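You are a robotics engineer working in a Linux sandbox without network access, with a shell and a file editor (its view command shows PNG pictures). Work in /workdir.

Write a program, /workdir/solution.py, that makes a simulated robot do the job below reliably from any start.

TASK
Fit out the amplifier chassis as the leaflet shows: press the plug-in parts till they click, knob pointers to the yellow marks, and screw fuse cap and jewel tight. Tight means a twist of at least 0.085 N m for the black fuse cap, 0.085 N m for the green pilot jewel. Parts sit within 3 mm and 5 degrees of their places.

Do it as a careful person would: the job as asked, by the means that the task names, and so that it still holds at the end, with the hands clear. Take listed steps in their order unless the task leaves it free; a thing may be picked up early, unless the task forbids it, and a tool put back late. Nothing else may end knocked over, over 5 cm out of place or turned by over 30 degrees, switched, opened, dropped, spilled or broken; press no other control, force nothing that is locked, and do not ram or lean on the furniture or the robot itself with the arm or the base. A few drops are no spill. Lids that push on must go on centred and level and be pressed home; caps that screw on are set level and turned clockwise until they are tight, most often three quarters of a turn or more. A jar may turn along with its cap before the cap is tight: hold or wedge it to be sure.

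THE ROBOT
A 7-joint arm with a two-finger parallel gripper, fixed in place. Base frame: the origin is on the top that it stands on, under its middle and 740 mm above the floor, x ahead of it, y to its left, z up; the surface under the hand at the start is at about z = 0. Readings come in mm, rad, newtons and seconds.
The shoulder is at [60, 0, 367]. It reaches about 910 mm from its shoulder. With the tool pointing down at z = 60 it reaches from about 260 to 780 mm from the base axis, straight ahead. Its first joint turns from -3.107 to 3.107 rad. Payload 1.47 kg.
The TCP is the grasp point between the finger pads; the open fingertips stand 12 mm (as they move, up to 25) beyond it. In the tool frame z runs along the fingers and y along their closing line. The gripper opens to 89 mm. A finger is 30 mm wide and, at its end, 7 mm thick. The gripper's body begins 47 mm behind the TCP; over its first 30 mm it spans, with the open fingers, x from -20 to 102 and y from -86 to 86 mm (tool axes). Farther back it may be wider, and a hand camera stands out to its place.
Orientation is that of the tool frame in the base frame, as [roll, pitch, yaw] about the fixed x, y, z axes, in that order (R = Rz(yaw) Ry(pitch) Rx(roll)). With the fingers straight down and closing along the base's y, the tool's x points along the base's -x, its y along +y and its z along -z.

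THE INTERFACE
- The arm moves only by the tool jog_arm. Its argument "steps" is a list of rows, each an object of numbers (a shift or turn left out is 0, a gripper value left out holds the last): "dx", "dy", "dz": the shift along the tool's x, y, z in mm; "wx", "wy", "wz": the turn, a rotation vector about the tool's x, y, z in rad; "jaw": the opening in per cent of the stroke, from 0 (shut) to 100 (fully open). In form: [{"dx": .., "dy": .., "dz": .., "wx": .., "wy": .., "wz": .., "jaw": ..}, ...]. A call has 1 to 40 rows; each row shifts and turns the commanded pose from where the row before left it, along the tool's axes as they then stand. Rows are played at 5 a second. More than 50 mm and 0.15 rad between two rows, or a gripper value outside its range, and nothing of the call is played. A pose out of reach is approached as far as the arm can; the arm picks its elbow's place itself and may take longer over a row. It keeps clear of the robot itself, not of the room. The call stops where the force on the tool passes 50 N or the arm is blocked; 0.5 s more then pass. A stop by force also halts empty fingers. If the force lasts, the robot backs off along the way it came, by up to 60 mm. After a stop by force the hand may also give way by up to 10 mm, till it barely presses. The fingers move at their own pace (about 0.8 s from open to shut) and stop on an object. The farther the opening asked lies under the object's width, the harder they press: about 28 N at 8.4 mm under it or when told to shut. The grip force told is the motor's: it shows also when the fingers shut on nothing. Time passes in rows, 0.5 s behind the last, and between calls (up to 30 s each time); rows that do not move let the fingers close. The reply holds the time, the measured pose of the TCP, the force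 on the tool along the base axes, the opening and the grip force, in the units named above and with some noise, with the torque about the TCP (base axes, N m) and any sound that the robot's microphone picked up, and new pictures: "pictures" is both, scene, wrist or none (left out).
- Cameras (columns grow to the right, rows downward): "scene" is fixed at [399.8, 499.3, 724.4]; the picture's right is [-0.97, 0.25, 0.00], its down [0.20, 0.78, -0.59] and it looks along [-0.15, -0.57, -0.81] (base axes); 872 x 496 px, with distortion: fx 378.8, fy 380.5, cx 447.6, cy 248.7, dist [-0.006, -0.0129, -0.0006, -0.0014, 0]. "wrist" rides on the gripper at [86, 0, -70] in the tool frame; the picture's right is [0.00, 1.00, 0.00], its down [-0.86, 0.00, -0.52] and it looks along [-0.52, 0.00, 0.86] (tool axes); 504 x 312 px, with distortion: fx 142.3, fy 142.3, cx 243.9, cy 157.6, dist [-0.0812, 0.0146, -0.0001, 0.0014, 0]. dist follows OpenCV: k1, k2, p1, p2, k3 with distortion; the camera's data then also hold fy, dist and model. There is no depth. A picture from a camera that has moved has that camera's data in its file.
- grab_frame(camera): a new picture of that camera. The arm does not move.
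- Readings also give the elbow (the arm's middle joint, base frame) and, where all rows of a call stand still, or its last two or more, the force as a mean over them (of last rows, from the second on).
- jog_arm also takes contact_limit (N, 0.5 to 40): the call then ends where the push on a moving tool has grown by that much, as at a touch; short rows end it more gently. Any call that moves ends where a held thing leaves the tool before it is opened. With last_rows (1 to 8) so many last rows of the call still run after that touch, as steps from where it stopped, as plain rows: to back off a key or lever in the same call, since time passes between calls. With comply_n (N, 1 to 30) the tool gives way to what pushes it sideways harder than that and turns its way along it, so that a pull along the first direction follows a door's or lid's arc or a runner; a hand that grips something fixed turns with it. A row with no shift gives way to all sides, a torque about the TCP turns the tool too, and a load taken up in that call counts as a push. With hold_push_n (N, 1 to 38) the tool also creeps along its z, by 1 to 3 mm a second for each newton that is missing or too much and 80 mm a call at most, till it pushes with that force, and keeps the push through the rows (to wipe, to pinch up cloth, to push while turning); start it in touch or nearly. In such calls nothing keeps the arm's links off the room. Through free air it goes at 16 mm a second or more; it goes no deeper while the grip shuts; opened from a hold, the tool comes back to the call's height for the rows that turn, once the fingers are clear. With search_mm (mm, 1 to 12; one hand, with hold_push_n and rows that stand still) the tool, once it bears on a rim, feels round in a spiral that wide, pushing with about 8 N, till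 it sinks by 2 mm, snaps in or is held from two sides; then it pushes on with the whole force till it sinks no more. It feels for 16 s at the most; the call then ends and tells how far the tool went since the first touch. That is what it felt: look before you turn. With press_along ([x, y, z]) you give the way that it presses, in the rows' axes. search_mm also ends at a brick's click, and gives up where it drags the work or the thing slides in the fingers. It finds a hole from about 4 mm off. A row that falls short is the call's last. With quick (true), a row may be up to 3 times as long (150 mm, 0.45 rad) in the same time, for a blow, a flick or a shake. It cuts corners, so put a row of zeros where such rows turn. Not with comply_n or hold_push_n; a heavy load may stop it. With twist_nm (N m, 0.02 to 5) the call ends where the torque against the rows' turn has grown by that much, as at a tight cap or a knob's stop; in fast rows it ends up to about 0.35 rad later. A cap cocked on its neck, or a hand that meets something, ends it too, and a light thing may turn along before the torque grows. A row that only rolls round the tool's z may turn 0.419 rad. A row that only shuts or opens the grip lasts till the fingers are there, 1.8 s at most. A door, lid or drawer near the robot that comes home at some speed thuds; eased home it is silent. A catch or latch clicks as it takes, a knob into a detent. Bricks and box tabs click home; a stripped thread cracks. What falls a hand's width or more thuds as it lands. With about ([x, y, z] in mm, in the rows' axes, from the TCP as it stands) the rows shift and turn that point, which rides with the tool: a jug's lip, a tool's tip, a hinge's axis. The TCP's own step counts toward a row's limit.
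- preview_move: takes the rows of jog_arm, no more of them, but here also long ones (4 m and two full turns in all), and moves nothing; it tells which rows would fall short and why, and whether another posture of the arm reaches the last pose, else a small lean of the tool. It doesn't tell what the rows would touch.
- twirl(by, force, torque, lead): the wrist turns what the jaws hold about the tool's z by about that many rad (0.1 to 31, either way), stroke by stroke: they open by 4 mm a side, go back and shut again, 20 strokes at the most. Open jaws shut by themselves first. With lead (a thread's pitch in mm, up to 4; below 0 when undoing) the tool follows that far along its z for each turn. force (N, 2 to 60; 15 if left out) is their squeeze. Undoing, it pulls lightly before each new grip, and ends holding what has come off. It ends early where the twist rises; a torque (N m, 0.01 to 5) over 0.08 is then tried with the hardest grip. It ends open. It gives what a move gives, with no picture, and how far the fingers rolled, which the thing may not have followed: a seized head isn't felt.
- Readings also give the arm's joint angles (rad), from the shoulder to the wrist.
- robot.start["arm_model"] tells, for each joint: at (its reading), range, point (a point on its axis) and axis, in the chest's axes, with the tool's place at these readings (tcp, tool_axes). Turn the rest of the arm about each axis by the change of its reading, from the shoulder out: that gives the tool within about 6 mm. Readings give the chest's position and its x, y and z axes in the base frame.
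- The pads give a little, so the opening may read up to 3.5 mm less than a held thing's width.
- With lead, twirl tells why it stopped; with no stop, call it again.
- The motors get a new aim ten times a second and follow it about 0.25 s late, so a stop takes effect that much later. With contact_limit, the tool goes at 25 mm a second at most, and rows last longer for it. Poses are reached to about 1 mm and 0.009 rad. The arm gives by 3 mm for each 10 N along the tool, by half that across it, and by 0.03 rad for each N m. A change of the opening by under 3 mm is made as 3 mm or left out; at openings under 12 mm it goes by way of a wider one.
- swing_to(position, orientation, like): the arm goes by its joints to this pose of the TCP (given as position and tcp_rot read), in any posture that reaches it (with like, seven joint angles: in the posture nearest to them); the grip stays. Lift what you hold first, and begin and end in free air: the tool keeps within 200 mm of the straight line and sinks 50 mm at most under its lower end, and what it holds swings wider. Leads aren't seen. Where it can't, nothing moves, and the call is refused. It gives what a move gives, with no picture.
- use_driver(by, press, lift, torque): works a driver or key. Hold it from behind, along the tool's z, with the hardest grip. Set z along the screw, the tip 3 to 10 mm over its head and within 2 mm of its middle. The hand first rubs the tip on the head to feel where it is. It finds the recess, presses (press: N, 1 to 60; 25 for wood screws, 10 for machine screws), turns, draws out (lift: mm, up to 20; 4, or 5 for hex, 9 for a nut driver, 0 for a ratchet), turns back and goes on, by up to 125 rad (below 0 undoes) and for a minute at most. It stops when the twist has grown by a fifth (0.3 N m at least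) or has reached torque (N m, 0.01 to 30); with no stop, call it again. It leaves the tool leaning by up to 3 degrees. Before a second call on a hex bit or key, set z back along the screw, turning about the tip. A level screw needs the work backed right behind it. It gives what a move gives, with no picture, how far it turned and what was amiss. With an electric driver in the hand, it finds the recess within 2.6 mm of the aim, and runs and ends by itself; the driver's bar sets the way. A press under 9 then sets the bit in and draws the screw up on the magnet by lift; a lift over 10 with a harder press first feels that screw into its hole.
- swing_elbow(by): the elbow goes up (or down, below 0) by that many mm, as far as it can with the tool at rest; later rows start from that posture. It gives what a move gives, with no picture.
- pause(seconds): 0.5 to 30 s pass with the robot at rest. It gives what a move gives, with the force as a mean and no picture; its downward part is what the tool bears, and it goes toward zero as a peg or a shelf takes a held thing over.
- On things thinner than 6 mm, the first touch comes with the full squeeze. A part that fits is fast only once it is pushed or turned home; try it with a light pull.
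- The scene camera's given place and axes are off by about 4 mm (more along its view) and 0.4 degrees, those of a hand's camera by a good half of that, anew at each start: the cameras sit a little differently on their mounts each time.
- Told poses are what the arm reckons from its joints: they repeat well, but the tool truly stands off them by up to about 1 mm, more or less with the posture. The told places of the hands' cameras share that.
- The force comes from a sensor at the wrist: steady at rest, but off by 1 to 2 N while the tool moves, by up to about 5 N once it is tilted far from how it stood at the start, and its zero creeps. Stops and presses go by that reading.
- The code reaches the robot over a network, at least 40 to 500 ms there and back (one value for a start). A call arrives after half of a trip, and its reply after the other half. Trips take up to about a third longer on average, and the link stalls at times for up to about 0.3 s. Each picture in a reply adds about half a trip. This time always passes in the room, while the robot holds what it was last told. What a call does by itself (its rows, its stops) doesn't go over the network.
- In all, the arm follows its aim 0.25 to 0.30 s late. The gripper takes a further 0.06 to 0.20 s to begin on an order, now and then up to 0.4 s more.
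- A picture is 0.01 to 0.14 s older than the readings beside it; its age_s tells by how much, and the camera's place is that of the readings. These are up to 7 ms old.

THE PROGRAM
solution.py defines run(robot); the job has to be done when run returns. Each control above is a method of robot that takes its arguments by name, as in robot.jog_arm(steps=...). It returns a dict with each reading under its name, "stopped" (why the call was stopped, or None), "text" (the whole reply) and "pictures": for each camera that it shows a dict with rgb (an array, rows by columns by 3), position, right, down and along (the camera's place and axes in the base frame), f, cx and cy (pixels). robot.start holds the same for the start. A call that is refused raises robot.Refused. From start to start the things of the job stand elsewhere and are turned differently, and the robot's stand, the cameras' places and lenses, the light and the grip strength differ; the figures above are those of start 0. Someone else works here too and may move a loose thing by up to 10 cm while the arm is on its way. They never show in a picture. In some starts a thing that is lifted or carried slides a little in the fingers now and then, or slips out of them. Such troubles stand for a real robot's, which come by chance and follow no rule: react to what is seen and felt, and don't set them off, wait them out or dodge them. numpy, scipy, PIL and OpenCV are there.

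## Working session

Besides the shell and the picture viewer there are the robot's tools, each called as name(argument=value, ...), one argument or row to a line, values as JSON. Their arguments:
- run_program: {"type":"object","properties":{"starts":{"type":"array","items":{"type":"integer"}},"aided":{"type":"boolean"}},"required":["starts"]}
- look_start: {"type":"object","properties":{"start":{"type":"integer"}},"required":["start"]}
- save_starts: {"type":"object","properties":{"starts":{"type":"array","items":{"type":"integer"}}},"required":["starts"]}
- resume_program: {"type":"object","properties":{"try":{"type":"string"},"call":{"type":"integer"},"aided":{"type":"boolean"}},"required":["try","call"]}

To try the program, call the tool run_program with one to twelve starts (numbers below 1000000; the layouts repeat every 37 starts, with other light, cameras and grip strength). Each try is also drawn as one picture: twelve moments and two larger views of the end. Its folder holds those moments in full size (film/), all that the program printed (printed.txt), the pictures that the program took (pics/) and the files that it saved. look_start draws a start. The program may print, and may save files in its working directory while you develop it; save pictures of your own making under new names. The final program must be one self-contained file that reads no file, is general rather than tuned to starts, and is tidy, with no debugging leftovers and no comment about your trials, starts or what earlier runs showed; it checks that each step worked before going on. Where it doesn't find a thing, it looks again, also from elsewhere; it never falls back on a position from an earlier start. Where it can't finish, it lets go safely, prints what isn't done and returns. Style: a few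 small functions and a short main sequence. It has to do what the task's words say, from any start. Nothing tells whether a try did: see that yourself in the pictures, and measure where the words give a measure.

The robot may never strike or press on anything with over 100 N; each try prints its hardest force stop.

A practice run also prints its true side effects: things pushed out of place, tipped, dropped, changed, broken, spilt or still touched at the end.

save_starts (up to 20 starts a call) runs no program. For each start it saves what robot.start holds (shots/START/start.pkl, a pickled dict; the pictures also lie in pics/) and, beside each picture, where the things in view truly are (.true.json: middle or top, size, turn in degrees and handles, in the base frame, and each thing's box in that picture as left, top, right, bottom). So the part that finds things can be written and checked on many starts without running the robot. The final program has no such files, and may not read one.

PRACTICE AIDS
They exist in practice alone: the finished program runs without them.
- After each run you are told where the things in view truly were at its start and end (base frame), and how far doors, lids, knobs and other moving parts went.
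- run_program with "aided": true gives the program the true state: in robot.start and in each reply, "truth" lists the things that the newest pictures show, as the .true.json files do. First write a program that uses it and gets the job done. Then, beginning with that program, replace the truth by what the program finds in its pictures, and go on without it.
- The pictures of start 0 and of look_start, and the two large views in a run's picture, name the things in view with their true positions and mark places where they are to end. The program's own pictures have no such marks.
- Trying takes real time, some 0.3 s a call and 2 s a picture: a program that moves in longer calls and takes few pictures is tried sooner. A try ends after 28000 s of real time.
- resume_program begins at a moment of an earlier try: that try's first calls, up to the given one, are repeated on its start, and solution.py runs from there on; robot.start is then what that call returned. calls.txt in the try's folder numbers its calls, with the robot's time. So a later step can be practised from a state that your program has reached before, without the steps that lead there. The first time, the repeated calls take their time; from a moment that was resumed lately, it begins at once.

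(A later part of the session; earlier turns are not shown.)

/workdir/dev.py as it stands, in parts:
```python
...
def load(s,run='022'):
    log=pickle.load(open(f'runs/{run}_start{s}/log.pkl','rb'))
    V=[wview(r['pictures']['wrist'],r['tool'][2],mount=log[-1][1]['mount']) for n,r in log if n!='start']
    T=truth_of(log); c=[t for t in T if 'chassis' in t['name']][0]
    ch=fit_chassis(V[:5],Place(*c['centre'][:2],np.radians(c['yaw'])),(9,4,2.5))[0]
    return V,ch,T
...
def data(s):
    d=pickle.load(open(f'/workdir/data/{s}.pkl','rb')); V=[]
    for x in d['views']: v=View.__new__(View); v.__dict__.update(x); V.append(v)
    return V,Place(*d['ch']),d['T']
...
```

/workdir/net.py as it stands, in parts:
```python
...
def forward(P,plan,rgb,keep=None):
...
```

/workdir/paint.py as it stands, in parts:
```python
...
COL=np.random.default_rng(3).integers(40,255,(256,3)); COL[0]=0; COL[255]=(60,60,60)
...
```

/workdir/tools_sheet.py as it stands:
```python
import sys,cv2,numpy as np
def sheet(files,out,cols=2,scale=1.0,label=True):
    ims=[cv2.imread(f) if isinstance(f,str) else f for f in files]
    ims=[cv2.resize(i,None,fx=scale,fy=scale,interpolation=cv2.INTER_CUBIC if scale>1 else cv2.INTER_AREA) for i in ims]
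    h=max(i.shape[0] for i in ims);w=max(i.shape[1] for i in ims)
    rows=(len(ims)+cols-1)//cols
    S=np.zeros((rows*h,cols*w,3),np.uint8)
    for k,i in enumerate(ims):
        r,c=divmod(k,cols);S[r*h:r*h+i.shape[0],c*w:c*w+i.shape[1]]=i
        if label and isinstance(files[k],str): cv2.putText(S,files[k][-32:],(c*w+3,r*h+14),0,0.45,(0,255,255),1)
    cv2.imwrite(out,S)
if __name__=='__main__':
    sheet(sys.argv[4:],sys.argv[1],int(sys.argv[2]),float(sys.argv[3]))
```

```bash
cd /workdir; cat dev.py net.py paint.py label.py
```

```text
import pickle,sys,json,time,glob,os
for f in sorted(glob.glob('/workdir/src/[a-z]_*.py')): exec(compile(open(f).read(),f,'exec'))
from tools_sheet import sheet as tile
np.set_printoptions(precision=2,suppress=True,linewidth=170)
def truth_of(log):
    th={}
    for n,r in log:
        for t in r.get('truth',[]): th[(t['name'],tuple(t['centre']))]=t
    return list(th.values())
CAM_P=vec(86,0,-70); CAM_R=np.array([[0,1,0],[-.857,0,-.515],[-.515,0,.857]]).T
def wview(pic,opening=88.9,mount=np.zeros(6)):
    v=View(pic,mount); R=v.told_R@CAM_R.T; p=v.told_p-R@CAM_P
    v.hide(carried(hand_balls(opening),p,R)); v.clear[int(v.project(p+R@vec(31,0,-48))[1]):]=0
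    for s in STAND: v.clear[v.outline(s.hull(),2)]=0
    return v
def crop(v,c,half=30,res=.25,label=None):
    c=np.asarray(c,float); F=frame(c-v.p,np.cross(UP,c-v.p)); g=np.arange(-half,half,res)
    P=c+g[None,:,None]*-F[:,0]+g[:,None,None]*-F[:,1]
    uv=v.project(P).astype(np.float32)
    im=cv2.remap(v.rgb,uv,None,cv2.INTER_CUBIC).clip(0,255).astype(np.uint8)[...,::-1].copy()
    cv2.putText(im,label or f'{norm(c-v.p):.0f} el{np.degrees(np.arcsin(-F[2,2])):.0f}',(2,12),0,.45,(0,255,255)); return im
def ortho(v,c,half=50,res=.4):
    g=np.arange(-half,half,res); P=np.asarray(c,float)+g[None,:,None]*vec(1,0,0)-g[:,None,None]*vec(0,1,0)
    im=cv2.remap(v.rgb,v.project(P).astype(np.float32),None,cv2.INTER_CUBIC).clip(0,255).astype(np.uint8)[...,::-1].copy()
    n=len(g)//2; cv2.drawMarker(im,(n,n),(0,255,255),0,8); return im
def load(s,run='022'):
    log=pickle.load(open(f'runs/{run}_start{s}/log.pkl','rb'))
    V=[wview(r['pictures']['wrist'],r['tool'][2],mount=log[-1][1]['mount']) for n,r in log if n!='start']
    T=truth_of(log); c=[t for t in T if 'chassis' in t['name']][0]
    ch=fit_chassis(V[:5],Place(*c['centre'][:2],np.radians(c['yaw'])),(9,4,2.5))[0]
    return V,ch,T
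GOOD=[0,1,2,4,5,6,7,8,9,10]
ALL=[OUTPUT_VALVE]*2+[RECTIFIER_VALVE]+[CAPACITOR]*2+[PREAMP_VALVE]*3+[CAN]*3+[LINK_PLUG,CARTRIDGE,FUSE_CAP,BULB,JEWEL]+[KNOB]*4
def tkind(t):
    for k in ALL[::-1]:
        if t['name'].endswith(k.name): return k
def draw(v,parts,scale=1):
    im=cv2.resize(v.rgb[...,::-1],None,fx=scale,fy=scale,interpolation=cv2.INTER_CUBIC)
    for p in parts:
        if norm(p.middle-v.p)>450: continue
        px=(v.project(p.hull())+.5)*scale-.5; cv2.polylines(im,[cv2.convexHull(np.int32(px*16))],True,(0,255,0),1,cv2.LINE_AA,4)
        t=np.int32((v.project(p.at(p.kind.length))+.5)*scale); cv2.circle(im,tuple(t.tolist()),2,(255,0,255),-1); cv2.putText(im,p.kind.name[:3],(int(t[0])+8,int(t[1])),0,.4,(0,255,255))
    return im
def area_of(ch): return ch.put(grid(np.arange(-620,620,5),np.arange(-280,300,5),[0]))
def labels(s,run='022'):
    out=[]
    for n,m,a,t in pickle.load(open(f'runs/{run}_start{s}/labels.pkl','rb')):
        out.append(Part([k for k in ALL if k.name==n][0],m,a)); out[-1].true=t
    return out
STARTS=[s for s in range(37,74) if s!=72]
def data(s):
    d=pickle.load(open(f'/workdir/data/{s}.pkl','rb')); V=[]
    for x in d['views']: v=View.__new__(View); v.__dict__.update(x); V.append(v)
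    return V,Place(*d['ch']),d['T']
KIND={k.name:k for k in ALL}
def labs(s):
    d=pickle.load(open(f'/workdir/data/{s}_labels.pkl','rb')); P=[]
    for n,m,a,t in d['parts']: P.append(Part(KIND[n],m,a)); P[-1].true=t
    return P,d
def save_labs(s,P,d):
    d['parts']=[(p.kind.name,p.middle,p.axis,p.true) for p in P]; pickle.dump(d,open(f'/workdir/data/{s}_labels.pkl','wb'))
import numpy as np,cv2,sys,time,pickle,glob
cv2.setNumThreads(1)
f4=np.float32
NK=11; NC=5+NK
TONES=f4([[-0.6, 0.8, 0], [-0.2, -1.4, 1], [0.8, 0.6, 0]])
def features(rgb):
    t=np.log((rgb+f4(8))/128)@(TONES*f4([2,6,1.5])); return t+f4([1.2,0,0])
def patches(t):
    t=np.pad(t,((1,1),(1,1),(0,0)),'edge'); H,W=t.shape[0]//2-1,t.shape[1]//2-1
    return np.ascontiguousarray(np.lib.stride_tricks.sliding_window_view(t,(4,4),(0,1))[::2,::2].reshape(H,W,48).transpose(2,0,1))
def dw(x,k):
    y=np.empty_like(x)
    for c in range(len(x)): cv2.filter2D(x[c],-1,k[c],dst=y[c],borderType=cv2.BORDER_CONSTANT)
    return y
def dw_grad(x,g):
    C,H,W=x.shape; xf=x.reshape(C,-1); gf=g.reshape(C,-1); out=np.empty((C,9),f4); n=H*W; m=W+1
    gm=gf[:,None,m:n-m]
    for i,(a,b) in enumerate([(a,b) for a in(-1,0,1) for b in(-1,0,1)]):
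        o=a*W+b; out[:,i]=np.matmul(gm,xf[:,m+o:n-m+o,None])[:,0,0]
    return out.reshape(C,3,3)
def rs(x,size,interp):
    y=np.empty((len(x),size[1],size[0]),f4)
    for c in range(len(x)): cv2.resize(x[c],size,dst=y[c],interpolation=interp)
    return y
UPK=f4([.25,.75,.75,.25])
def up_T(g):
    return np.stack([cv2.sepFilter2D(c,-1,UPK,UPK,anchor=(1,1),borderType=cv2.BORDER_REPLICATE)[::2,::2] for c in g])
def pw(W,x): return (W@x.reshape(len(x),-1)).reshape(len(W),*x.shape[1:])
def init(C,plan,rng):
    P={'s':rng.normal(size=(C,48))*.1,'sb':np.zeros(C),'h':rng.normal(size=(NC+1,C))*.05,'hb':np.zeros(NC+1)}
    P['hb'][0]=2
    for i,op in enumerate(plan):
        if op=='b':
            k=rng.normal(size=(C,3,3))*.25; k[:,1,1]+=.5
            P[f'k{i}']=k; P[f'w{i}']=rng.normal(size=(C,C))*.6/np.sqrt(C); P[f'b{i}']=np.zeros(C)
    return {k:v.astype(f4) for k,v in P.items()}
# block: x += dw(relu(W x + b))
def forward(P,plan,rgb,keep=None):
    p=patches(features(rgb)); x=pw(P['s'],p)+P['sb'][:,None,None]; stack=[]
    if keep is not None: keep.append(p)
    for i,op in enumerate(plan):
        if op=='b':
            a=pw(P[f'w{i}'],x); a+=P[f'b{i}'][:,None,None]; np.maximum(a,0,out=a)
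            if keep is not None: keep.append((x,a))
            y=dw(a,P[f'k{i}']); y+=x; x=y
        elif op=='d': stack.append(x); x=rs(x,(x.shape[2]//2,x.shape[1]//2),cv2.INTER_AREA)
        else: s=stack.pop(); x=rs(x,s.shape[:0:-1],cv2.INTER_LINEAR); x+=s; x*=f4(.5)
    if keep is not None: keep.append(x)
    return pw(P['h'],x)+P['hb'][:,None,None]
def fl(x): return x.reshape(len(x),-1)
def backward(P,plan,keep,g):
    G={}; x=keep.pop(); G['h']=fl(g)@fl(x).T; G['hb']=fl(g).sum(1); g=pw(P['h'].T,g); stack=[]
    for i in range(len(plan)-1,-1,-1):
        op=plan[i]
        if op=='b':
            x,a=keep.pop(); G[f'k{i}']=dw_grad(a,g); ga=dw(g,np.ascontiguousarray(P[f'k{i}'][:,::-1,::-1])); ga*=a>0
            G[f'w{i}']=fl(ga)@fl(x).T; G[f'b{i}']=fl(ga)@np.ones(ga[0].size,f4); y=pw(P[f'w{i}'].T,ga); y+=g; g=y
        elif op=='u': g*=f4(.5); stack.append(g); g=up_T(g)
        else: s=stack.pop(); g=rs(g*f4(.25),s.shape[:0:-1],cv2.INTER_NEAREST); g+=s
    G['s']=fl(g)@fl(keep.pop()).T; G['sb']=fl(g).sum(1); return G
CLS=np.full(256,NC); CLS[:5]=np.arange(5); CLS[5:5+3*NK]=5+np.arange(3*NK)//3
UPN=np.zeros(256,f4); UPN[5:5+3*NK]=np.tile([-1,1,0],NK)
WT=np.r_[f4([1,.7,.7,.5,.7]),f4([2,2,2,3,3,3,6,4,6,4,3]),0].astype(f4)
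UW=np.r_[np.zeros(5),f4([1.5,1.5,1.5,4,5,1,0,7,1,1,3]),0].astype(f4)
class Data:
    def __init__(s,files):
        s.X=[np.load(f,mmap_mode='r') for f in files]; s.spots=[[] for _ in range(NK+1)]; rng=np.random.default_rng(0)
        for a,X in enumerate(s.X):
            for b in range(len(X)):
                L=CLS[X[b,::2,::2,3]]
                for k in range(NK+1):
                    idx=np.flatnonzero(L==5+k) if k<NK else np.flatnonzero(L<NC)
                    n=int(np.sqrt(len(idx))/3+.5) if k<NK else 12
                    if len(idx): s.spots[k]+=[(a,b,2*(i%252),2*(i//252)) for i in rng.choice(idx,n)]
        s.spots=[np.array(x,np.int16) for x in s.spots]; s.p=f4([1.2,1,1,2.5,2.5,.5,.7,1.5,.7,.5,1.2,2.5]); s.p/=s.p.sum()
    def batch(s,rng,n=4,size=80):
        I=np.empty((n*size,n*size,3),f4); L=np.empty((n*size,n*size),np.uint8)
        for j,k in enumerate(rng.choice(NK+1,n*n,p=s.p)):
            a,b,x,y=s.spots[k][rng.integers(len(s.spots[k]))].tolist(); X=s.X[a][b]
            t=rng.uniform(0,6.283); z=np.exp(rng.normal()*.13); A=z*np.array([[np.cos(t),-np.sin(t)],[np.sin(t),np.cos(t)]])*[rng.choice([-1,1]),1]
            if rng.random()<.4: A=np.round(A/z/1.414+1e-6) if abs(np.abs(np.round(A/z/1.414+1e-6)).sum()-2)<.1 else A
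            o=np.round(np.array([x,y])+rng.normal(size=2)*9-A@[size/2,size/2]); M=np.c_[A,o]
            im=cv2.warpAffine(X,M,(size,size),flags=cv2.INTER_CUBIC|cv2.WARP_INVERSE_MAP,borderMode=cv2.BORDER_REPLICATE)[...,:3].astype(f4)
            lab=cv2.warpAffine(X,M,(size,size),flags=cv2.INTER_NEAREST|cv2.WARP_INVERSE_MAP,borderValue=(0,0,0,255))[...,3]
            if rng.random()<.2: im=cv2.GaussianBlur(im,(0,0),rng.uniform(.4,.9))
            im=(im/128)**f4(np.exp(rng.normal()*.04))*f4(128*np.exp(rng.normal()*.1+rng.normal()*f4([.03,0,-.03])+rng.normal(size=3)*.008))
            if rng.random()<.4: im+=rng.standard_normal(im.shape,f4)*f4(rng.uniform(0,3.5))
            r,c=j//n*size,j%n*size; I[r:r+size,c:c+size]=im; L[r:r+size,c:c+size]=lab
            L[r:r+2,c:c+size]=L[r+size-2:r+size,c:c+size]=L[r:r+size,c:c+2]=L[r:r+size,c+size-2:c+size]=255
        return np.clip(I,0,255),L
def loss(z,L):
    H,W=z.shape[1:]; n=H*W; T=np.zeros((NC+1,n),f4); col=np.arange(n); uw=np.zeros(n,f4); ut=np.zeros(n,f4)
    for a in(0,1):
        for b in(0,1):
            l=L[a::2,b::2].ravel(); c=CLS[l]; T[c,col]+=f4(.25); u=UPN[l]; w=UW[c]*np.abs(u)*f4(.25); uw+=w; ut+=w*u
    w=(WT@T)*(T[NC]==0); T=T[:NC]; zz=fl(z); e=zz[:NC]-zz[:NC].max(0); p=np.exp(e); sp=p.sum(0); p/=sp
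    l1=float(((np.log(sp)-np.einsum('ij,ij->j',T,e))*w).sum()); g=np.empty((NC+1,n),f4); np.subtract(p,T,out=g[:NC]); g[:NC]*=w
    th=np.tanh(zz[NC]); g[NC]=th*uw-ut; l2=float((uw*np.logaddexp(zz[NC],-zz[NC])-ut*zz[NC]).sum())
    g*=f4(1/n); return l1/n,l2/n,g.reshape(z.shape),p,T,w
SCALE=48
def quant(P): return {k:(np.clip(np.round(v*SCALE),-127,127)/SCALE).astype(f4) for k,v in P.items()}
if __name__=='__main__':
    name,C,plan,steps,lr=sys.argv[1],int(sys.argv[2]),sys.argv[3],int(sys.argv[4]),float(sys.argv[5]); opt=dict(a.split('=') for a in sys.argv[6:])
    files=sorted(glob.glob('data/*_xy.npy')); hold=[f for f in files if f.split('/')[1].split('_')[0] in opt.get('hold','46,53,59,64').split(',')]
    D=Data([f for f in files if f not in hold]); rng=np.random.default_rng(int(opt.get('seed',0)))
    val=[]
    if hold: DV=Data(hold); r2=np.random.default_rng(5); val=[(lambda I,L:(I.astype(np.uint8),L))(*DV.batch(r2)) for _ in range(40)]
    P=pickle.load(open(opt['from'],'rb'))[0] if 'from' in opt else init(C,plan,rng); print(sum(v.size for v in P.values()),'weights',flush=True)
    S={}; groups=[('s','sb'),('h','hb')]+[(k,'b'+k[1:] if k[0]=='w' else None) for k in P if k[0] in'wk']; t0=time.time(); acc=np.zeros(2); every=max(steps//10,50)
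    for it in range(1,steps+1):
        Q=quant(P) if it>steps*.9 else P
        I,L=D.batch(rng); keep=[]; z=forward(Q,plan,I,keep); l1,l2,g,*_=loss(z,L); G=backward(Q,plan,keep,g); acc+=(l1,l2)
        gn=np.sqrt(sum(float((x*x).sum()) for x in G.values())); avg=gn if it==1 else .98*avg+.02*min(gn,2*avg); clip=min(1,1.5*avg/gn)
        rate=lr*min(it/300,1)*(.01+.99*min(1,(1-it/steps)/.7))
        for k,bk in groups:
            g=G[k].reshape(len(G[k]),-1)*f4(clip)
            if bk: g=np.c_[g,G[bk]*f4(clip)]
            st=S.setdefault(k,dict(m=0*g,v=0*g,L=0,R=0,QL=np.eye(len(g),dtype=f4),QR=np.eye(g.shape[1],dtype=f4)))
            st['L']=.98*st['L']+.02*g@g.T; st['R']=.98*st['R']+.02*g.T@g; st['m']=.93*st['m']+.07*g
            if it==1: st['QL']=np.linalg.eigh(st['L'])[1]; st['QR']=np.linalg.eigh(st['R'])[1]
            elif it%10==0:
                for side,ax in(('L',0),('R',1)):
                    Q0=st['Q'+side]; o=np.argsort(-np.einsum('ij,ik,kj->j',Q0,st[side],Q0)); st['v']=np.take(st['v'],o,ax); st['Q'+side]=np.linalg.qr((st[side]+1e-12*np.eye(len(Q0),dtype=f4))@Q0[:,o])[0]
            QL,QR=st['QL'],st['QR']; st['v']=.99*st['v']+.01*(QL.T@g@QR)**2
            u=(QL@((QL.T@st['m']@QR/(1-.93**it))/(np.sqrt(st['v']/(1-.99**it))+1e-8))@QR.T*rate*(it>1)).astype(f4)
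            if bk: P[bk]-=u[:,-1]; u=u[:,:-1]
            P[k]-=u.reshape(P[k].shape)+f4(.01*rate)*P[k]
        for k in P: np.clip(P[k],-127/SCALE,127/SCALE,out=P[k])
        if it%every==0:
            vl=np.zeros(2); inter=np.zeros(NC); uni=np.zeros(NC)+1e-9
            for I,L in val:
                a,b,_,p,T,w=loss(forward(Q,plan,I),L); vl+=(a,b); ok=w>0; h=(p.argmax(0)==np.arange(NC)[:,None])&ok; t=(T.argmax(0)==np.arange(NC)[:,None])&ok; inter+=(h&t).sum(1); uni+=(h|t).sum(1)
            print(it,round(time.time()-t0),(acc/every).round(3),(vl/max(len(val),1)).round(3),(100*inter/uni).round().astype(int),flush=True); acc[:]=0
            pickle.dump((Q if it==steps else P,plan),open(f'data/{name}.net','wb'))
from dev import *
KINDS=list(dict.fromkeys(ALL))
# label ids: 0 other 1 deck 2 block top 3 leaflet 4 cloth; parts 5+3*k+(0 lower,1 upper,2 unsure); 255 ignore
def rays_of(v):
    uv=np.stack(np.meshgrid(np.arange(v.size[0]),np.arange(v.size[1])),-1).reshape(-1,1,2).astype(np.float64)
    K=np.array([[v.f[0],0,v.middle[0]],[0,v.f[1],v.middle[1]],[0,0,1]])
    xy=cv2.undistortPointsIter(uv,K,v.dist,None,None,(3,50,1e-6))[:,0]
    return unit(np.c_[xy,np.ones(len(xy))]).reshape(int(v.size[1]),-1,3).astype(np.float32)
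def hit_box(b,o,d):
    o=np.float32((o-b.centre)@b.R); d=d@np.float32(b.R); inv=1/np.where(np.abs(d)<1e-7,1e-7,d); h=np.float32(b.half)
    t1,t2=(-h-o)*inv,(h-o)*inv; lo=np.minimum(t1,t2); near=np.maximum(np.maximum(lo[...,0],lo[...,1]),lo[...,2]); hi=np.maximum(t1,t2); far=np.minimum(np.minimum(hi[...,0],hi[...,1]),hi[...,2])
    return np.where((near<far)&(near>0),near,np.inf),lo[...,2]==near
def hit_rev(corners,foot,axis,o,d):
    o=o-foot; oz=o@axis; dz=d@axis; oo=o@o-oz*oz; od=d@o-oz*dz; dd=1-dz*dz; best=np.full(len(d),np.inf)
    for (h0,r0),(h1,r1) in zip(corners,corners[1:]):
        with np.errstate(all='ignore'):
            if h1==h0:
                t=(h0-oz)/dz; r2=oo+2*od*t+dd*t*t; ok=(r2<=max(r0,r1)**2)&(t>0); best=np.where(ok,np.minimum(best,t),best)
            else:
                k=(r1-r0)/(h1-h0); c0=r0+k*(oz-h0); c1=k*dz; A=dd-c1*c1; B=od-c0*c1; C=oo-c0*c0; D=np.sqrt(B*B-A*C)
                for t in ((-B-D)/A,(-B+D)/A):
                    h=oz+t*dz; ok=(h>=h0)&(h<=h1)&(t>0); best=np.where(ok,np.minimum(best,t),best)
    with np.errstate(all='ignore'): return best,oz+best*dz
def paint(v,rays,ch,blocks,front,P,wood,held=()):
    d=rays@np.float32(v.R.T); o=v.p; L=np.zeros(d.shape[:2],np.uint8)
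    with np.errstate(all='ignore'): Z=np.where(d[...,2]<0,-o[2]/d[...,2],np.inf)
    ground=ch.take(o+d*np.minimum(Z,5000)[...,None]); lean=turn(0,np.radians(-29))
    boxes=[(ch.box((0,0,26),(190,100,26)),1,0),(ch.box((-151,65,74),(28,29,24)),0,0),(ch.box((148,65,77),(35,31,25)),0,0),(STAND[0],0,0)]+[(b.box((0,0,9),(85,125,9)),2,0) for b in blocks]
    boxes+=[(Box(front.put(lean@vec(0,.5,152)),(210,.5,152),front.R@lean),3,3)]
    for b,top,side in boxes:
        t,istop=hit_box(b,o,d); m=t<Z; Z=np.where(m,t,Z); L[m]=np.where(istop[m],top,side)
    solid=Z<-o[2]/np.minimum(d[...,2],-1e-6)-.5
    def each(corners,foot,axis,hull):
        m=v.outline(hull,3)
        if not m.any(): return
        t,h=hit_rev(corners,foot,axis,o,d[m].astype(float)); idx=np.flatnonzero(m); ok=t<Z.flat[idx]; Z.flat[idx[ok]]=t[ok]; return idx[ok],h[ok]
    for c in STAND[1:]+[Cylinder(vec(60,0,290),UP,150,90)]:
        r,l=c.half[0],2*c.half[1]; x=each([(0,0),(0,r),(l,r),(l,0)],c.centre-UP*l/2,UP,c.hull())
        if x: L.flat[x[0]]=0; solid.flat[x[0]]=True
    for places,height,radius in ((PREAMPS+[LINK],8,13),(OUTPUTS+[RECTIFIER],13,17.5),(CLAMPS,14,18.5),([PILOT],11,10),([FUSE],18,7.5)):
        for xy in places:
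            c=Cylinder(ch.at(*xy,DECK),UP,height,radius); x=each([(0,0),(0,radius),(height,radius),(height,0)],ch.at(*xy,DECK),UP,c.hull())
            if x: L.flat[x[0]]=1; solid.flat[x[0]]=True
    for p in P:
        x=each(p.kind.corners,p.at(0),p.axis,p.hull())
        if x: L.flat[x[0]]=5+3*KINDS.index(p.kind)+(2 if p.true=='unsure' else np.where(x[1]<.2*p.kind.length,0,np.where(x[1]>.8*p.kind.length,1,2)))
    tone=cv2.GaussianBlur(tones(v.rgb)-wood,(0,0),.8).astype(np.float32); fr=front.take(ch.put(ground))
    lf=np.uint8(L==3); L[(cv2.dilate(lf,disc(3))>0)&(cv2.erode(lf,disc(2))==0)&(L<5)&(L!=1)]=255
    back=v.outline(front.put(vec(*[(x,y,z) for x in(-212,212) for y,z in((0,0),(148,268),(300,0))])),2)&(L!=3)&~solid&(L==0); L[back]=255
    for sign,test in ((1,tone[...,1]<-.35),(-1,tone[...,0]>.17)):
        zone=hit_box(front.box((sign*365,85,45),(145,140,45)),o,d)[0]<Z+1
        m=np.uint8(zone&test&(L==0)&~solid&(v.clear>0)); m=cv2.morphologyEx(cv2.morphologyEx(m,cv2.MORPH_OPEN,disc(1)),cv2.MORPH_CLOSE,disc(3))
        n,lab,st,_=cv2.connectedComponentsWithStats(m)
        L[(cv2.dilate(m,disc(2))>0)&(L==0)]=255
        if n>1:
            c=v.project(front.at(sign*330,70,20)); big=[i for i in range(1,n) if st[i,4]>200 and (lab==i)[v.outline(front.box((sign*335,75,15),(25,25,15)).hull())].any()]
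            for i in big:
                hull=np.zeros_like(m); cv2.fillConvexPoly(hull,cv2.convexHull(np.argwhere(lab==i)[:,::-1].astype(np.int32)),1)
                L[(hull>0)&(L==0)&~solid&((np.abs(tone[...,0])>.07)|(tone[...,2]<-.4))]=255; L[(lab==i)&(L==255)]=4
    L[(L>=5)&(L<255)&(Z>520)]=255
    L[v.clear==0]=255
    return L
COL=np.random.default_rng(3).integers(40,255,(256,3)); COL[0]=0; COL[255]=(60,60,60)
def overlay(v,L): return np.uint8(v.rgb[...,::-1]*.55+COL[L]*.45)
if __name__=='__main__':
    for s in (STARTS[int(sys.argv[1])::2] if len(sys.argv)==2 else map(int,sys.argv[2:])):
        V,ch,T=data(s); P,d=labs(s); b=Bench(V[1:],ch); rays=rays_of(V[0])
        Ls=[paint(v,rays,ch,[Place(*x) for x in d['blocks']],Place(*d['front']),P,b.wood) for v in V]
        np.save(f'data/{s}_xy.npy',np.array([np.dstack([v.rgb,L]) for v,L in zip(V,Ls)]))
        if len(sys.argv)>2: tile([overlay(V[i],Ls[i]) for i in (0,1,7,14,17,20,26,30,36)],'v/a.png',3)
from dev import *
for s in STARTS[int(sys.argv[1])::2]:
    V,ch,T=data(s); b=Bench(V[1:],ch); V=V[2:]
    for v in V: weigh(v,b)
    S=Search(V,b); P=[]; c0=[t for t in T if 'chassis' in t['name']][0]['centre']; off=vec(-.9,0,0)
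    for t in T:
        k=tkind(t)
        if k is None: continue
        c=vec(*t['centre'])+off; tilt=np.radians(t['tilt']); w=S.says(c[None])
        az=np.arange(0,2*np.pi,.035); A=axis_of(np.c_[az,az,np.full(len(az),tilt),az])
        sc=S.support(k,np.tile(c,(1,len(az),1)),A[None],w,400)[0]
        P.append(Part(k,c,A[sc.argmax()])); P[-1].true=True
    rest=list(ALL)
    for p in P: rest.remove(p.kind); S.strike(p)
    out=[]
    for k,pos in ((JEWEL,b.blocks[1].at(57,-93,18+14.5)),(BULB,b.blocks[1].at(0,-93,18)),(LINK_PLUG,b.blocks[1].at(-57,-33,23.5))):
        rest.remove(k); w=S.says(pos[None])
        x,sc=climb(lambda x:S.support(k,x*(1,1,0)+pos*UP,0*x+UP,w,300),pos[None],vec(2,2,0))
        P.append(Part(k,x[0]*(1,1,0)+pos*UP)); P[-1].true=False; S.strike(P[-1]); out.append(f'{k.name[:3]}{(P[-1].middle-pos)[:2].round()}{sc[0]:.0f}')
    for p in S.find(rest,area_of(ch)): p.true=False; P.append(p); out.append(f'{p.kind.name} {p.score:.0f} {ch.take(p.middle).round()} {np.degrees(np.arccos(p.axis[2])):.0f}')
    fu=[p for p in P if p.kind is CARTRIDGE][0]
    print(s,np.round(b.scores,1),b.blocks[1].take(fu.middle)[:2].round()-(-57,-93),*out,flush=True)
    pickle.dump(dict(parts=[(p.kind.name,p.middle,p.axis,p.true) for p in P],blocks=[x.pose for x in b.blocks],front=b.front.pose),open(f'data/{s}_labels.pkl','wb'))
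```

```bash
cd /workdir; cat explib.py exp11.py exp8.py prep.py spy.py mk.sh
```

```text
import pickle,time,json
np.set_printoptions(precision=1,suppress=True,linewidth=170)
CAM_P=vec(86,0,-70); CAM_R=np.array([[0,1,0],[-.857,0,-.515],[-.515,0,.857]]).T
def look_poses(C,T,off=np.radians(16)):
    d=unit(T-C); out=[]
    for a in np.arange(12)*np.pi/6:
        F=frame(d,heading(a)); R=F@turn(1,off)
        out.append((C-R@CAM_P,R))
    return out
def down(yaw): return frame(-UP,heading(yaw))
class X:
    def __init__(s,robot):
        s.robot=robot; s.arm=Arm(robot); s.mount=np.zeros(6); s.log=[]; s.solids=[]; s.ch=None
    def shot(s,name=''):
        r=s.robot.grab_frame(camera='wrist'); s.log.append((name,dict(r,tool=(s.arm.p,s.arm.R,s.arm.opening),mount=s.mount)))
        v=View(r['pictures']['wrist'],s.mount); v.hide(carried(hand_balls(s.arm.opening),s.arm.p,s.arm.R)); return v
    def look(s,C,T,name='',pick=None):
        c=[]; arm=s.arm
        for p,R in look_poses(C,T):
            if pick is not None and (R[:,0]@pick)<.75: continue
            if clearance(carried(hand_balls(arm.opening),p,R),s.solids)<5: continue
            q,cost=arm.posture_for([(p,R)],s.solids,arm.opening)
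            if q is not None: c.append((cost,len(c),q))
        for cost,_,q in sorted(c)[:3]:
            try: arm.swing(q,s.solids)
            except Trouble as e: continue
            return s.shot(name)
        print(name,'no view',len(c))
    def calibrate(s):
        s.solids=[Box((330,100,50),(200,500,55))]
        V=[s.look(vec(330,80,430),vec(335,80,0),'top')]
        ch,_=rough_chassis(V[0]); W=ch.at
        s.solids=[Box(W(0,0,55),(560,250,55),ch.R),Box(W(0,330,140),(240,160,140),ch.R)]
        for k,(x,y,d) in enumerate(((-110,0,(0,1,0)),(-70,0,(0,-1,0)),(40,0,(1,0,0)),(90,0,(0,1,0)))):
            V.append(s.look(W(x,y,235),W(x*.9,y,50),f'chassis{k}',ch.R@vec(*d)))
        V=[v for v in V if v]
        s.ch,n=fit_chassis(V,ch,(9,4,2.5),True); s.mount=V[0].mount
        print('chassis',s.ch.pose.round(4).tolist(),n,s.mount.round(4).tolist())
    def setup(s,pose,mount):
        s.ch=Place(*pose); s.mount=vec(*mount); W=s.ch.at
        s.solids=[Box(W(0,0,70),(560,250,75),s.ch.R),Box(W(0,330,140),(240,160,140),s.ch.R)]
    def over(s,p,yaws,h=None,lift=None):
        """swing to above p with the tool down, in a posture that can reach p"""
        c=[]
        for y in yaws:
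            R=down(y); top=vec(p[0],p[1],h or 190)
            q,cost=s.arm.posture_for([(top,R),((top+p)/2,R),(p,R)],[],s.arm.opening)
            if q is not None: c.append((cost,len(c),q))
        for cost,_,q in sorted(c):
            try: s.arm.swing(q,s.solids); break
            except Trouble as e: print(e)
        else: raise Trouble('no way over')
        y=np.arctan2(s.arm.R[1,0],s.arm.R[0,0]); s.R=down(min(yaws,key=lambda a:abs(wrap(a-y)))); return s.R
    def say(s,tag):
        r=s.arm.reply; l=s.ch.take(s.arm.p)
        print(tag,l,'F',s.arm.force,'T',np.round(r['ft_torque'],2).tolist(),'op',r['opening'],r['grasp_force'],r['stopped'] or '',{k:v for k,v in r.items() if k not in KNOWN and 'joints' not in k and k not in('mean force','stops so far')} or '')
    def save(s): pickle.dump(s.log,open('log.pkl','wb'))
KNOWN={'stopped','text','clock','position','tcp_rot','contact_force','ft_torque','opening','grasp_force','joint angles','elbow','chest position','chest axes','truth','pictures'}
def pick(x,xy,top,width,depth,yaws,squeeze=12,gap=14):
    arm=x.arm; arm.jaws(width+gap); p=vec(*xy,top-depth+fingertip(width))
    R=x.over(p,yaws); arm.line(vec(*xy,top+40),R,rest=1); arm.line(p,R,step=8,contact_limit=8)
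    if arm.reply['stopped']: x.say('pick stopped')
    arm.jaws(max(width-squeeze,0)); x.say('grip'); x.shot('grip')
    arm.line(arm.p+UP*20,R,step=4); x.say('lift'); arm.line(vec(*xy,230),R,step=40)
    return p[2]
def push(x,xy,z0,z1,yaws,step=1.0,fmax=42):
    arm=x.arm; p=x.ch.at(*xy,z1); R=x.over(p,yaws,h=230)
    arm.line(x.ch.at(*xy,z0+25),R,rest=2); v=x.shot('over'); pl,n=fit_chassis([v],x.ch); print('refit',n,pl.at(*xy,0)-x.ch.at(*xy,0))
    arm.line(pl.at(*xy,z0),R,step=10,rest=1); out=[]; p=pl.at(*xy,z0); z=z0
    while z>z1:
        z-=step; arm.line(vec(*p[:2],min(z,arm.p[2]-step)),R,rest=2); r=arm.reply
        ex={k:v for k,v in r.items() if k not in KNOWN and k!='mean force' and 'joints' not in k}
        out.append(f"{arm.p[2]:.1f}:{arm.force[2]:.0f}"+(f"({np.hypot(*arm.force[:2]):.0f})" if np.hypot(*arm.force[:2])>1 else '')+(str(ex) if ex else ''))
        if arm.force[2]>fmax or r['stopped']: break
    print(' '.join(out)); x.say('end'); x.shot('pushed')
def leave(x,width):
    arm=x.arm; arm.line(arm.p+UP*max(arm.force[2],0)*.3,x.R); arm.jaws(width+12); arm.line(vec(*arm.p[:2],230),x.R,step=30,rest=1); x.shot('left')

def above(x,xy,z0,yaws):
    arm=x.arm; R=x.over(x.ch.at(*xy,z0-15),yaws,h=230)
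    arm.line(x.ch.at(*xy,z0+25),R,rest=2); v=x.shot('over'); pl,n=fit_chassis([v],x.ch)
    arm.line(pl.at(*xy,z0),R,step=10,rest=1); arm.line(pl.at(*xy,z0),R,rest=1)
def hold(x,n,rows=8,**k):
    x.arm.jog([{}]*rows,hold_push_n=n,**k); x.say(f'hold{n}')
def ease(x):
    x.arm.jog([{'dz':-max(x.arm.force[2],0)*.3}])
def top_press(x,top,forces=(10,20,30,38)):
    arm=x.arm; arm.line(vec(*arm.p[:2],top+25+15),x.R); arm.jaws(0); arm.line(vec(*arm.p[:2],top+25-8),x.R,step=2,contact_limit=3); x.say('touch top')
    for n in forces: hold(x,n)
    arm.jog([{'dz':-10}]*3); arm.line(vec(*arm.p[:2],230),x.R)
def run(robot):
    x=X(robot); arm=x.arm; x.log.append(('start',robot.start)); t0=time.process_time()
    rng=np.random.default_rng(int(abs(robot.start['pictures']['wrist']['rgb'].sum()))%100000)
    V=[View(robot.start['pictures']['wrist'])]; V[0].hide(carried(hand_balls(arm.opening),arm.p,arm.R))
    x.solids=[Box((330,100,50),(200,500,55))]
    V.append(x.look(vec(330,80,430),vec(335,80,0),'top'))
    ch=rough_chassis(V); t=[t for t in robot.start['truth']+x.log[-1][1]['truth'] if 'chassis' in t['name']][0]
    true=Place(*t['centre'][:2],np.radians(t['yaw'])); e=ch.pose-true.pose; e[2]=np.degrees(wrap(e[2]))
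    if np.abs(e).max()>12: ch=true
    W=ch.at; x.solids=[Box(W(0,0,55),(600,280,55),ch.R),Box(W(0,330,140),(260,160,140),ch.R)]; V=V[1:]
    for k,(a,b,d) in enumerate(((-110,0,(0,1,0)),(-70,0,(0,-1,0)),(40,0,(1,0,0)),(90,0,(0,1,0)))):
        V.append(x.look(W(a,b,235),W(a*.9,b,50),f'chassis{k}',ch.R@vec(*d)))
    V=[v for v in V if v]; x.ch,n=fit_chassis(V,ch,(9,4,2.5),True); x.mount=V[0].mount; W=x.ch.at
    def look2(C,T,name):
        c=[]
        for p,R in look_poses(C,T,np.radians(rng.uniform(5,25))):
            if clearance(carried(hand_balls(arm.opening),p,R),x.solids)<5: continue
            q,cost=arm.posture_for([(p,R)],x.solids,arm.opening)
            if q is not None: c.append((cost,len(c),q))
        for cost,_,q in sorted(c)[:2]:
            try: arm.swing(q,x.solids)
            except Trouble as e: continue
            return x.shot(name)
    got=0
    for s in (1,-1):
        for k,(a,b) in enumerate(((130,140),(300,160),(460,140),(460,-90),(340,10),(230,-110))):
            offs=grid([0,-70,70,-140,140],[0,-70,70,-140,140],[0]); offs=offs[np.argsort(norm(offs),kind='stable')]
            for o in offs[:21]:
                if look2(W(s*a,b,rng.uniform(220,270))+o,W(s*(340+(a-340)*.85),20+(b-20)*.85,0),f'side{s}_{k}'): break
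        T={(t['name'],tuple(t['centre'])):t for n_,r in x.log for t in r['truth']}.values()
        goals=[]
        for t in T:
            c=vec(*t['centre'])
            if 'chassis' in t['name'] or s*x.ch.take(c)[0]<0: continue
            odd=t['tilt']>5; last=t['name'].split()[-1]
            goals+=[c]*((3 if last=='can' else 2) if odd else int(last in('can','knob','fuse') or rng.random()<.5))
        if s==1: goals+=[W(310,-70,25),W(360,-60,25),W(420,10,15),W(420,70,15),W(390,110,15),W(260,-20,25)]
        a0=rng.uniform(0,7)
        for k,c in enumerate(goals):
            for attempt in range(12):
                el=np.radians(rng.uniform(42,85)); d=rng.uniform(130,200)+5*attempt; az=a0+2.3*k+rng.normal()*.25*attempt
                if look2(c+d*(np.cos(el)*heading(az)+np.sin(el)*UP),c,f'close{s}_{k}'): got+=1; break
    print(e.round(),n,got,len(x.log),round(time.process_time()-t0))
    x.save()
def upright(x,part,spot,solids):
    arm=x.arm; k=part.kind; op=k.width+12; t0=time.process_time()
    gp,gR,gc=grips(k,np.radians([30,37,45,53,60]))
    own=Part(k,UP*k.length/2).solids(); g0=np.minimum(hand_gap(gp,gR,op,[TABLE]),hand_gap(gp,gR,op,own)+0)
    ok=g0>2; gp,gR,gc,g0=gp[ok],gR[ok],gc[ok],g0[ok]
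    F=frame(part.axis,UP); p=part.at(0)+gp@F.T; R=F@gR
    gap=np.minimum(hand_gap(p,R,op,solids+[TABLE]),g0); cost=gc+np.maximum(5-gap,0)*.5+100*(gap<2)
    print('cands',len(gp),(gap>2).sum(),round(time.process_time()-t0,2))
    for i in np.argsort(cost)[:40]:
        if cost[i]>50: raise Trouble('no plan')
        back=p[i]-25*R[i][:,2]; q,c=arm.posture_for([over(back,R[i],op),(back,R[i]),(p[i],R[i])],solids,op)
        best=[]
        if q is None: continue
        for a in np.arange(12)*np.pi/6:
            p2,R2=spot+turn(2,a)@gp[i],turn(2,a)@gR[i]
            if hand_gap(p2[None],R2[None],op,solids)[0]<8: continue
            q2,c2=arm.posture_for([over(p2+UP*30,R2,op),(p2,R2),(p2-25*R2[:,2],R2)],solids,op)
            if q2 is not None: best.append((c2,a,q2,p2,R2))
        if best: break
    else: raise Trouble('no plan')
    c2,a,q2,p2,R2=min(best,key=lambda b:b[0])
    print(k.name,'lean',np.degrees(np.arccos(-gR[i][2,2])).round(),'tip',gp[i]+gR[i][:,2]*24.7,'cost',gc[i].round(2),'gap',gap[i].round(1),'cam up',R[i][2,0]>0)
    arm.jaws(op); arm.swing(q,x.solids); arm.line(back,R[i],rest=1); x.shot('pre'); arm.line(p[i],R[i],step=5,contact_limit=5); x.say('at')
    arm.jaws(max(k.width-12,0)); x.say('grip'); x.shot('grip'); arm.line(p[i]+UP*15,R[i],step=5); arm.line(*over(p[i]+UP*30,R[i],op)); x.shot('up')
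    arm.swing(q2,x.solids); arm.line(p2+UP*12,R2,rest=1); arm.line(p2-UP*8,R2,step=1.5,contact_limit=2); print('touch dz',arm.p-p2,arm.force); x.shot('set')
    arm.jaws(op); x.shot('open'); arm.line(p2-25*R2[:,2],R2,step=6); arm.line(*over(p2-25*R2[:,2],R2,op)); x.shot('left')

def lay(x,part,spot,head):
    arm=x.arm; k=part.kind; op=k.width+12; a=np.arctan2(part.axis[1],part.axis[0])
    arm.jaws(op); p=vec(*part.middle[:2],part.middle[2]-k.radius+3+24.7); R=x.over(p,[a,a+np.pi]); arm.line(p+UP*30,R); arm.line(p,R,step=5,contact_limit=5)
    arm.jaws(k.width-12); x.say('grip'); arm.line(p+UP*150,R); off=np.arctan2(R[1,0],R[0,0])-a
    p2=vec(*spot[:2],3+24.7); R=x.over(p2,[head+off]); arm.line(p2+UP*12,R,rest=1); arm.line(p2-UP*8,R,step=1.5,contact_limit=2); arm.jaws(op); arm.line(p2+UP*150,R)
    return Part(k,vec(*spot[:2],k.radius),heading(head))
def run(robot):
    x=X(robot); arm=x.arm; x.setup([311.1049, 176.1433, 4.7615],[0.1516, 0.9133, -0.0113, -0.0028, -0.0, -0.0034]); W=x.ch.at
    x.solids[0]=Box(W(0,0,60),(560,250,65),x.ch.R)
    cy=[x.ch.pose[2],x.ch.pose[2]+np.pi]
    def hard(p):
        arm.jaws(0); R=x.over(p,cy); arm.line(p+UP*8,R); arm.line(p-UP*8,R,step=1,contact_limit=2); z=arm.p[2]; out=[]
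        for k in range(20):
            arm.jog([{'dz':1},{}]); out.append(arm.reply.get('heard',''))
            if arm.force[2]>44 or arm.reply['stopped']: break
        print('top',round(z-24.8,1),'under load',round(arm.p[2]-24.8,1),arm.force,''.join(out)); arm.jog([{'dz':-10}]*3); arm.line(p+UP*110,R)
    hard(W(85,-70,77.5+24.8)); hard(W(22,-4,114+24.8)); hard(W(-100,-2,117+24.8)); hard(W(152,-70,84+24.8))
    arm.jaws(8); p=W(-45,-69.8,55+24.8); R=x.over(p,cy); arm.line(p+UP*25,R,rest=1); arm.line(p+UP*25,R); arm.line(p-UP*8,R,step=1,contact_limit=2); print('nut',arm.p[2]-24.8); arm.line(p+UP*130,R)
    arm.jaws(34); p=W(-100,-69.6,75-11+24.7); R=x.over(p,cy); arm.line(p,R); arm.jaws(10); arm.line(p,turn(2,np.radians(-29))@R,rest=1); arm.jaws(34); arm.line(p+UP*110)
    hard(W(-100,-69.6,75+24.8))
    solids=[Box(W(0,0,52),(190,100,52),x.ch.R),Box((290,490,9),(125,80,9)),Box((290,-130,9),(125,80,9)),Box((600,180,130),(110,215,135)),Box((590,-200,50),(120,110,50))]
    solids+=Part(CAPACITOR,vec(240,-281,31)).solids()+Part(OUTPUT_VALVE,vec(382,-73,53)).solids()+Part(OUTPUT_VALVE,vec(382,-130,53)).solids()+Part(CAN,vec(382,433,50)).solids()+Part(LINK_PLUG,vec(257,-73,24)).solids()
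    pre=lay(x,Part(PREAMP_VALVE,vec(449,465,10.5),heading(np.radians(32))),vec(200,680,0),np.pi)
    cap=lay(x,Part(FUSE_CAP,vec(274.5,-143,28.3),heading(np.radians(57))),vec(250,-400,0),np.pi)
    for part,spot in ((pre,vec(30,540,0)),(cap,vec(330,-390,0)),(Part(CAN,vec(476,641,14.4),heading(np.radians(-64))),vec(40,420,0))):
        try: upright(x,part,spot,solids); x.look(spot+vec(40,0,140),spot+UP*20,'check')
        except Trouble as e: print(part.kind.name,e)
    x.save()
from dev import *
for d in sorted(glob.glob('runs/02[345]_start*'))[int(sys.argv[1])::2]:
    s=int(d.split('start')[1]); log=pickle.load(open(d+'/log.pkl','rb'))
    V=[wview(r['pictures']['wrist'],r['tool'][2] if 'tool' in r else 88.9,mount=log[-1][1]['mount']) for n,r in log]
    T=truth_of(log); c=[t for t in T if 'chassis' in t['name']][0]
    ch,n=fit_chassis(V[2:],Place(*c['centre'][:2],np.radians(c['yaw'])),(4,2.5),True)
    for v in V: v.remount(V[2].mount)
    sc=log[0][1]['pictures']['scene']
    pickle.dump(dict(views=[v.__dict__ for v in V],ch=ch.pose,T=T,scene=sc),open(f'data/{s}.pkl','wb'))
    print(s,n,(ch.pose[:2]-c['centre'][:2]).round(1),len(T),sorted({t['name'] for t in T if not tkind(t)}-{'amplifier chassis'}),[k.name for k in dict.fromkeys(ALL) if sum(tkind(t) is k for t in T)!=ALL.count(k)])

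import pickle as _pickle, time as _time
class _Spy:
    def __init__(s,robot): s._r=robot; s.start=robot.start; s.Refused=robot.Refused; s._log=[('start',{},robot.start)]
    def __getattr__(s,name):
        def call(**a):
            try: r=getattr(s._r,name)(**a)
            except s.Refused as e: s._log.append((name,a,{'refused':str(e)})); raise
            s._log.append((name,a,r)); return r
        return call
_run=run
def run(robot):
    global SPY
    SPY=spy=_Spy(robot)
    try: _run(spy)
    finally: _pickle.dump(spy._log,open('spy.pkl','wb'))
#!/bin/bash
cd /workdir; cat src/a_geom.py src/b_arm.py src/c_view.py src/d_chassis.py src/e_parts.py src/f_bench.py explib.py $1 > solution.py; python3 -m py_compile solution.py
```

```bash
cd /workdir; export OMP_NUM_THREADS=1 OPENBLAS_NUM_THREADS=1; tail -3 /tmp/a24.log; cat > ev0.py <<'E'
from dev import *
import net
P,plan=pickle.load(open(sys.argv[1],'rb')); s=int(sys.argv[2])
V,ch,T=data(s)
from paint import COL
ims=[]
for i in map(int,sys.argv[3:]):
    v=V[i]; t=time.time(); rgb=np.pad(v.rgb,((0,8),(0,8),(0,0)),'edge'); z=net.forward(P,plan,rgb)[:,:156,:252]; dt=time.time()-t
    p=np.exp(z[:16]-z[:16].max(0)); p/=p.sum(0); C=COL[[0,1,2,3,4]+[5+3*k for k in range(11)]]
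    im=cv2.resize(np.uint8(np.einsum('khw,kc->hwc',p,C)),(504,312))
    ims+=[v.rgb[...,::-1],im]
print(dt); tile(ims,'v/a.png',4)
E
python3 ev0.py data/a24.net 46 0 1 7 9 14 20 26 30
```

```text
15000 580 [0.399 0.089] [0.479 0.114] [78 39 80 52 69 50 56 79 54 62 88 28 67 46 58 57]
18000 704 [0.37  0.086] [0.493 0.114] [78 53 79 53 61 52 57 79 56 55 83 35 65 48 63 59]
21000 828 [0.342 0.083] [0.437 0.109] [80 59 81 56 69 54 60 81 57 60 85 36 73 49 64 61]
0.022916555404663086
```

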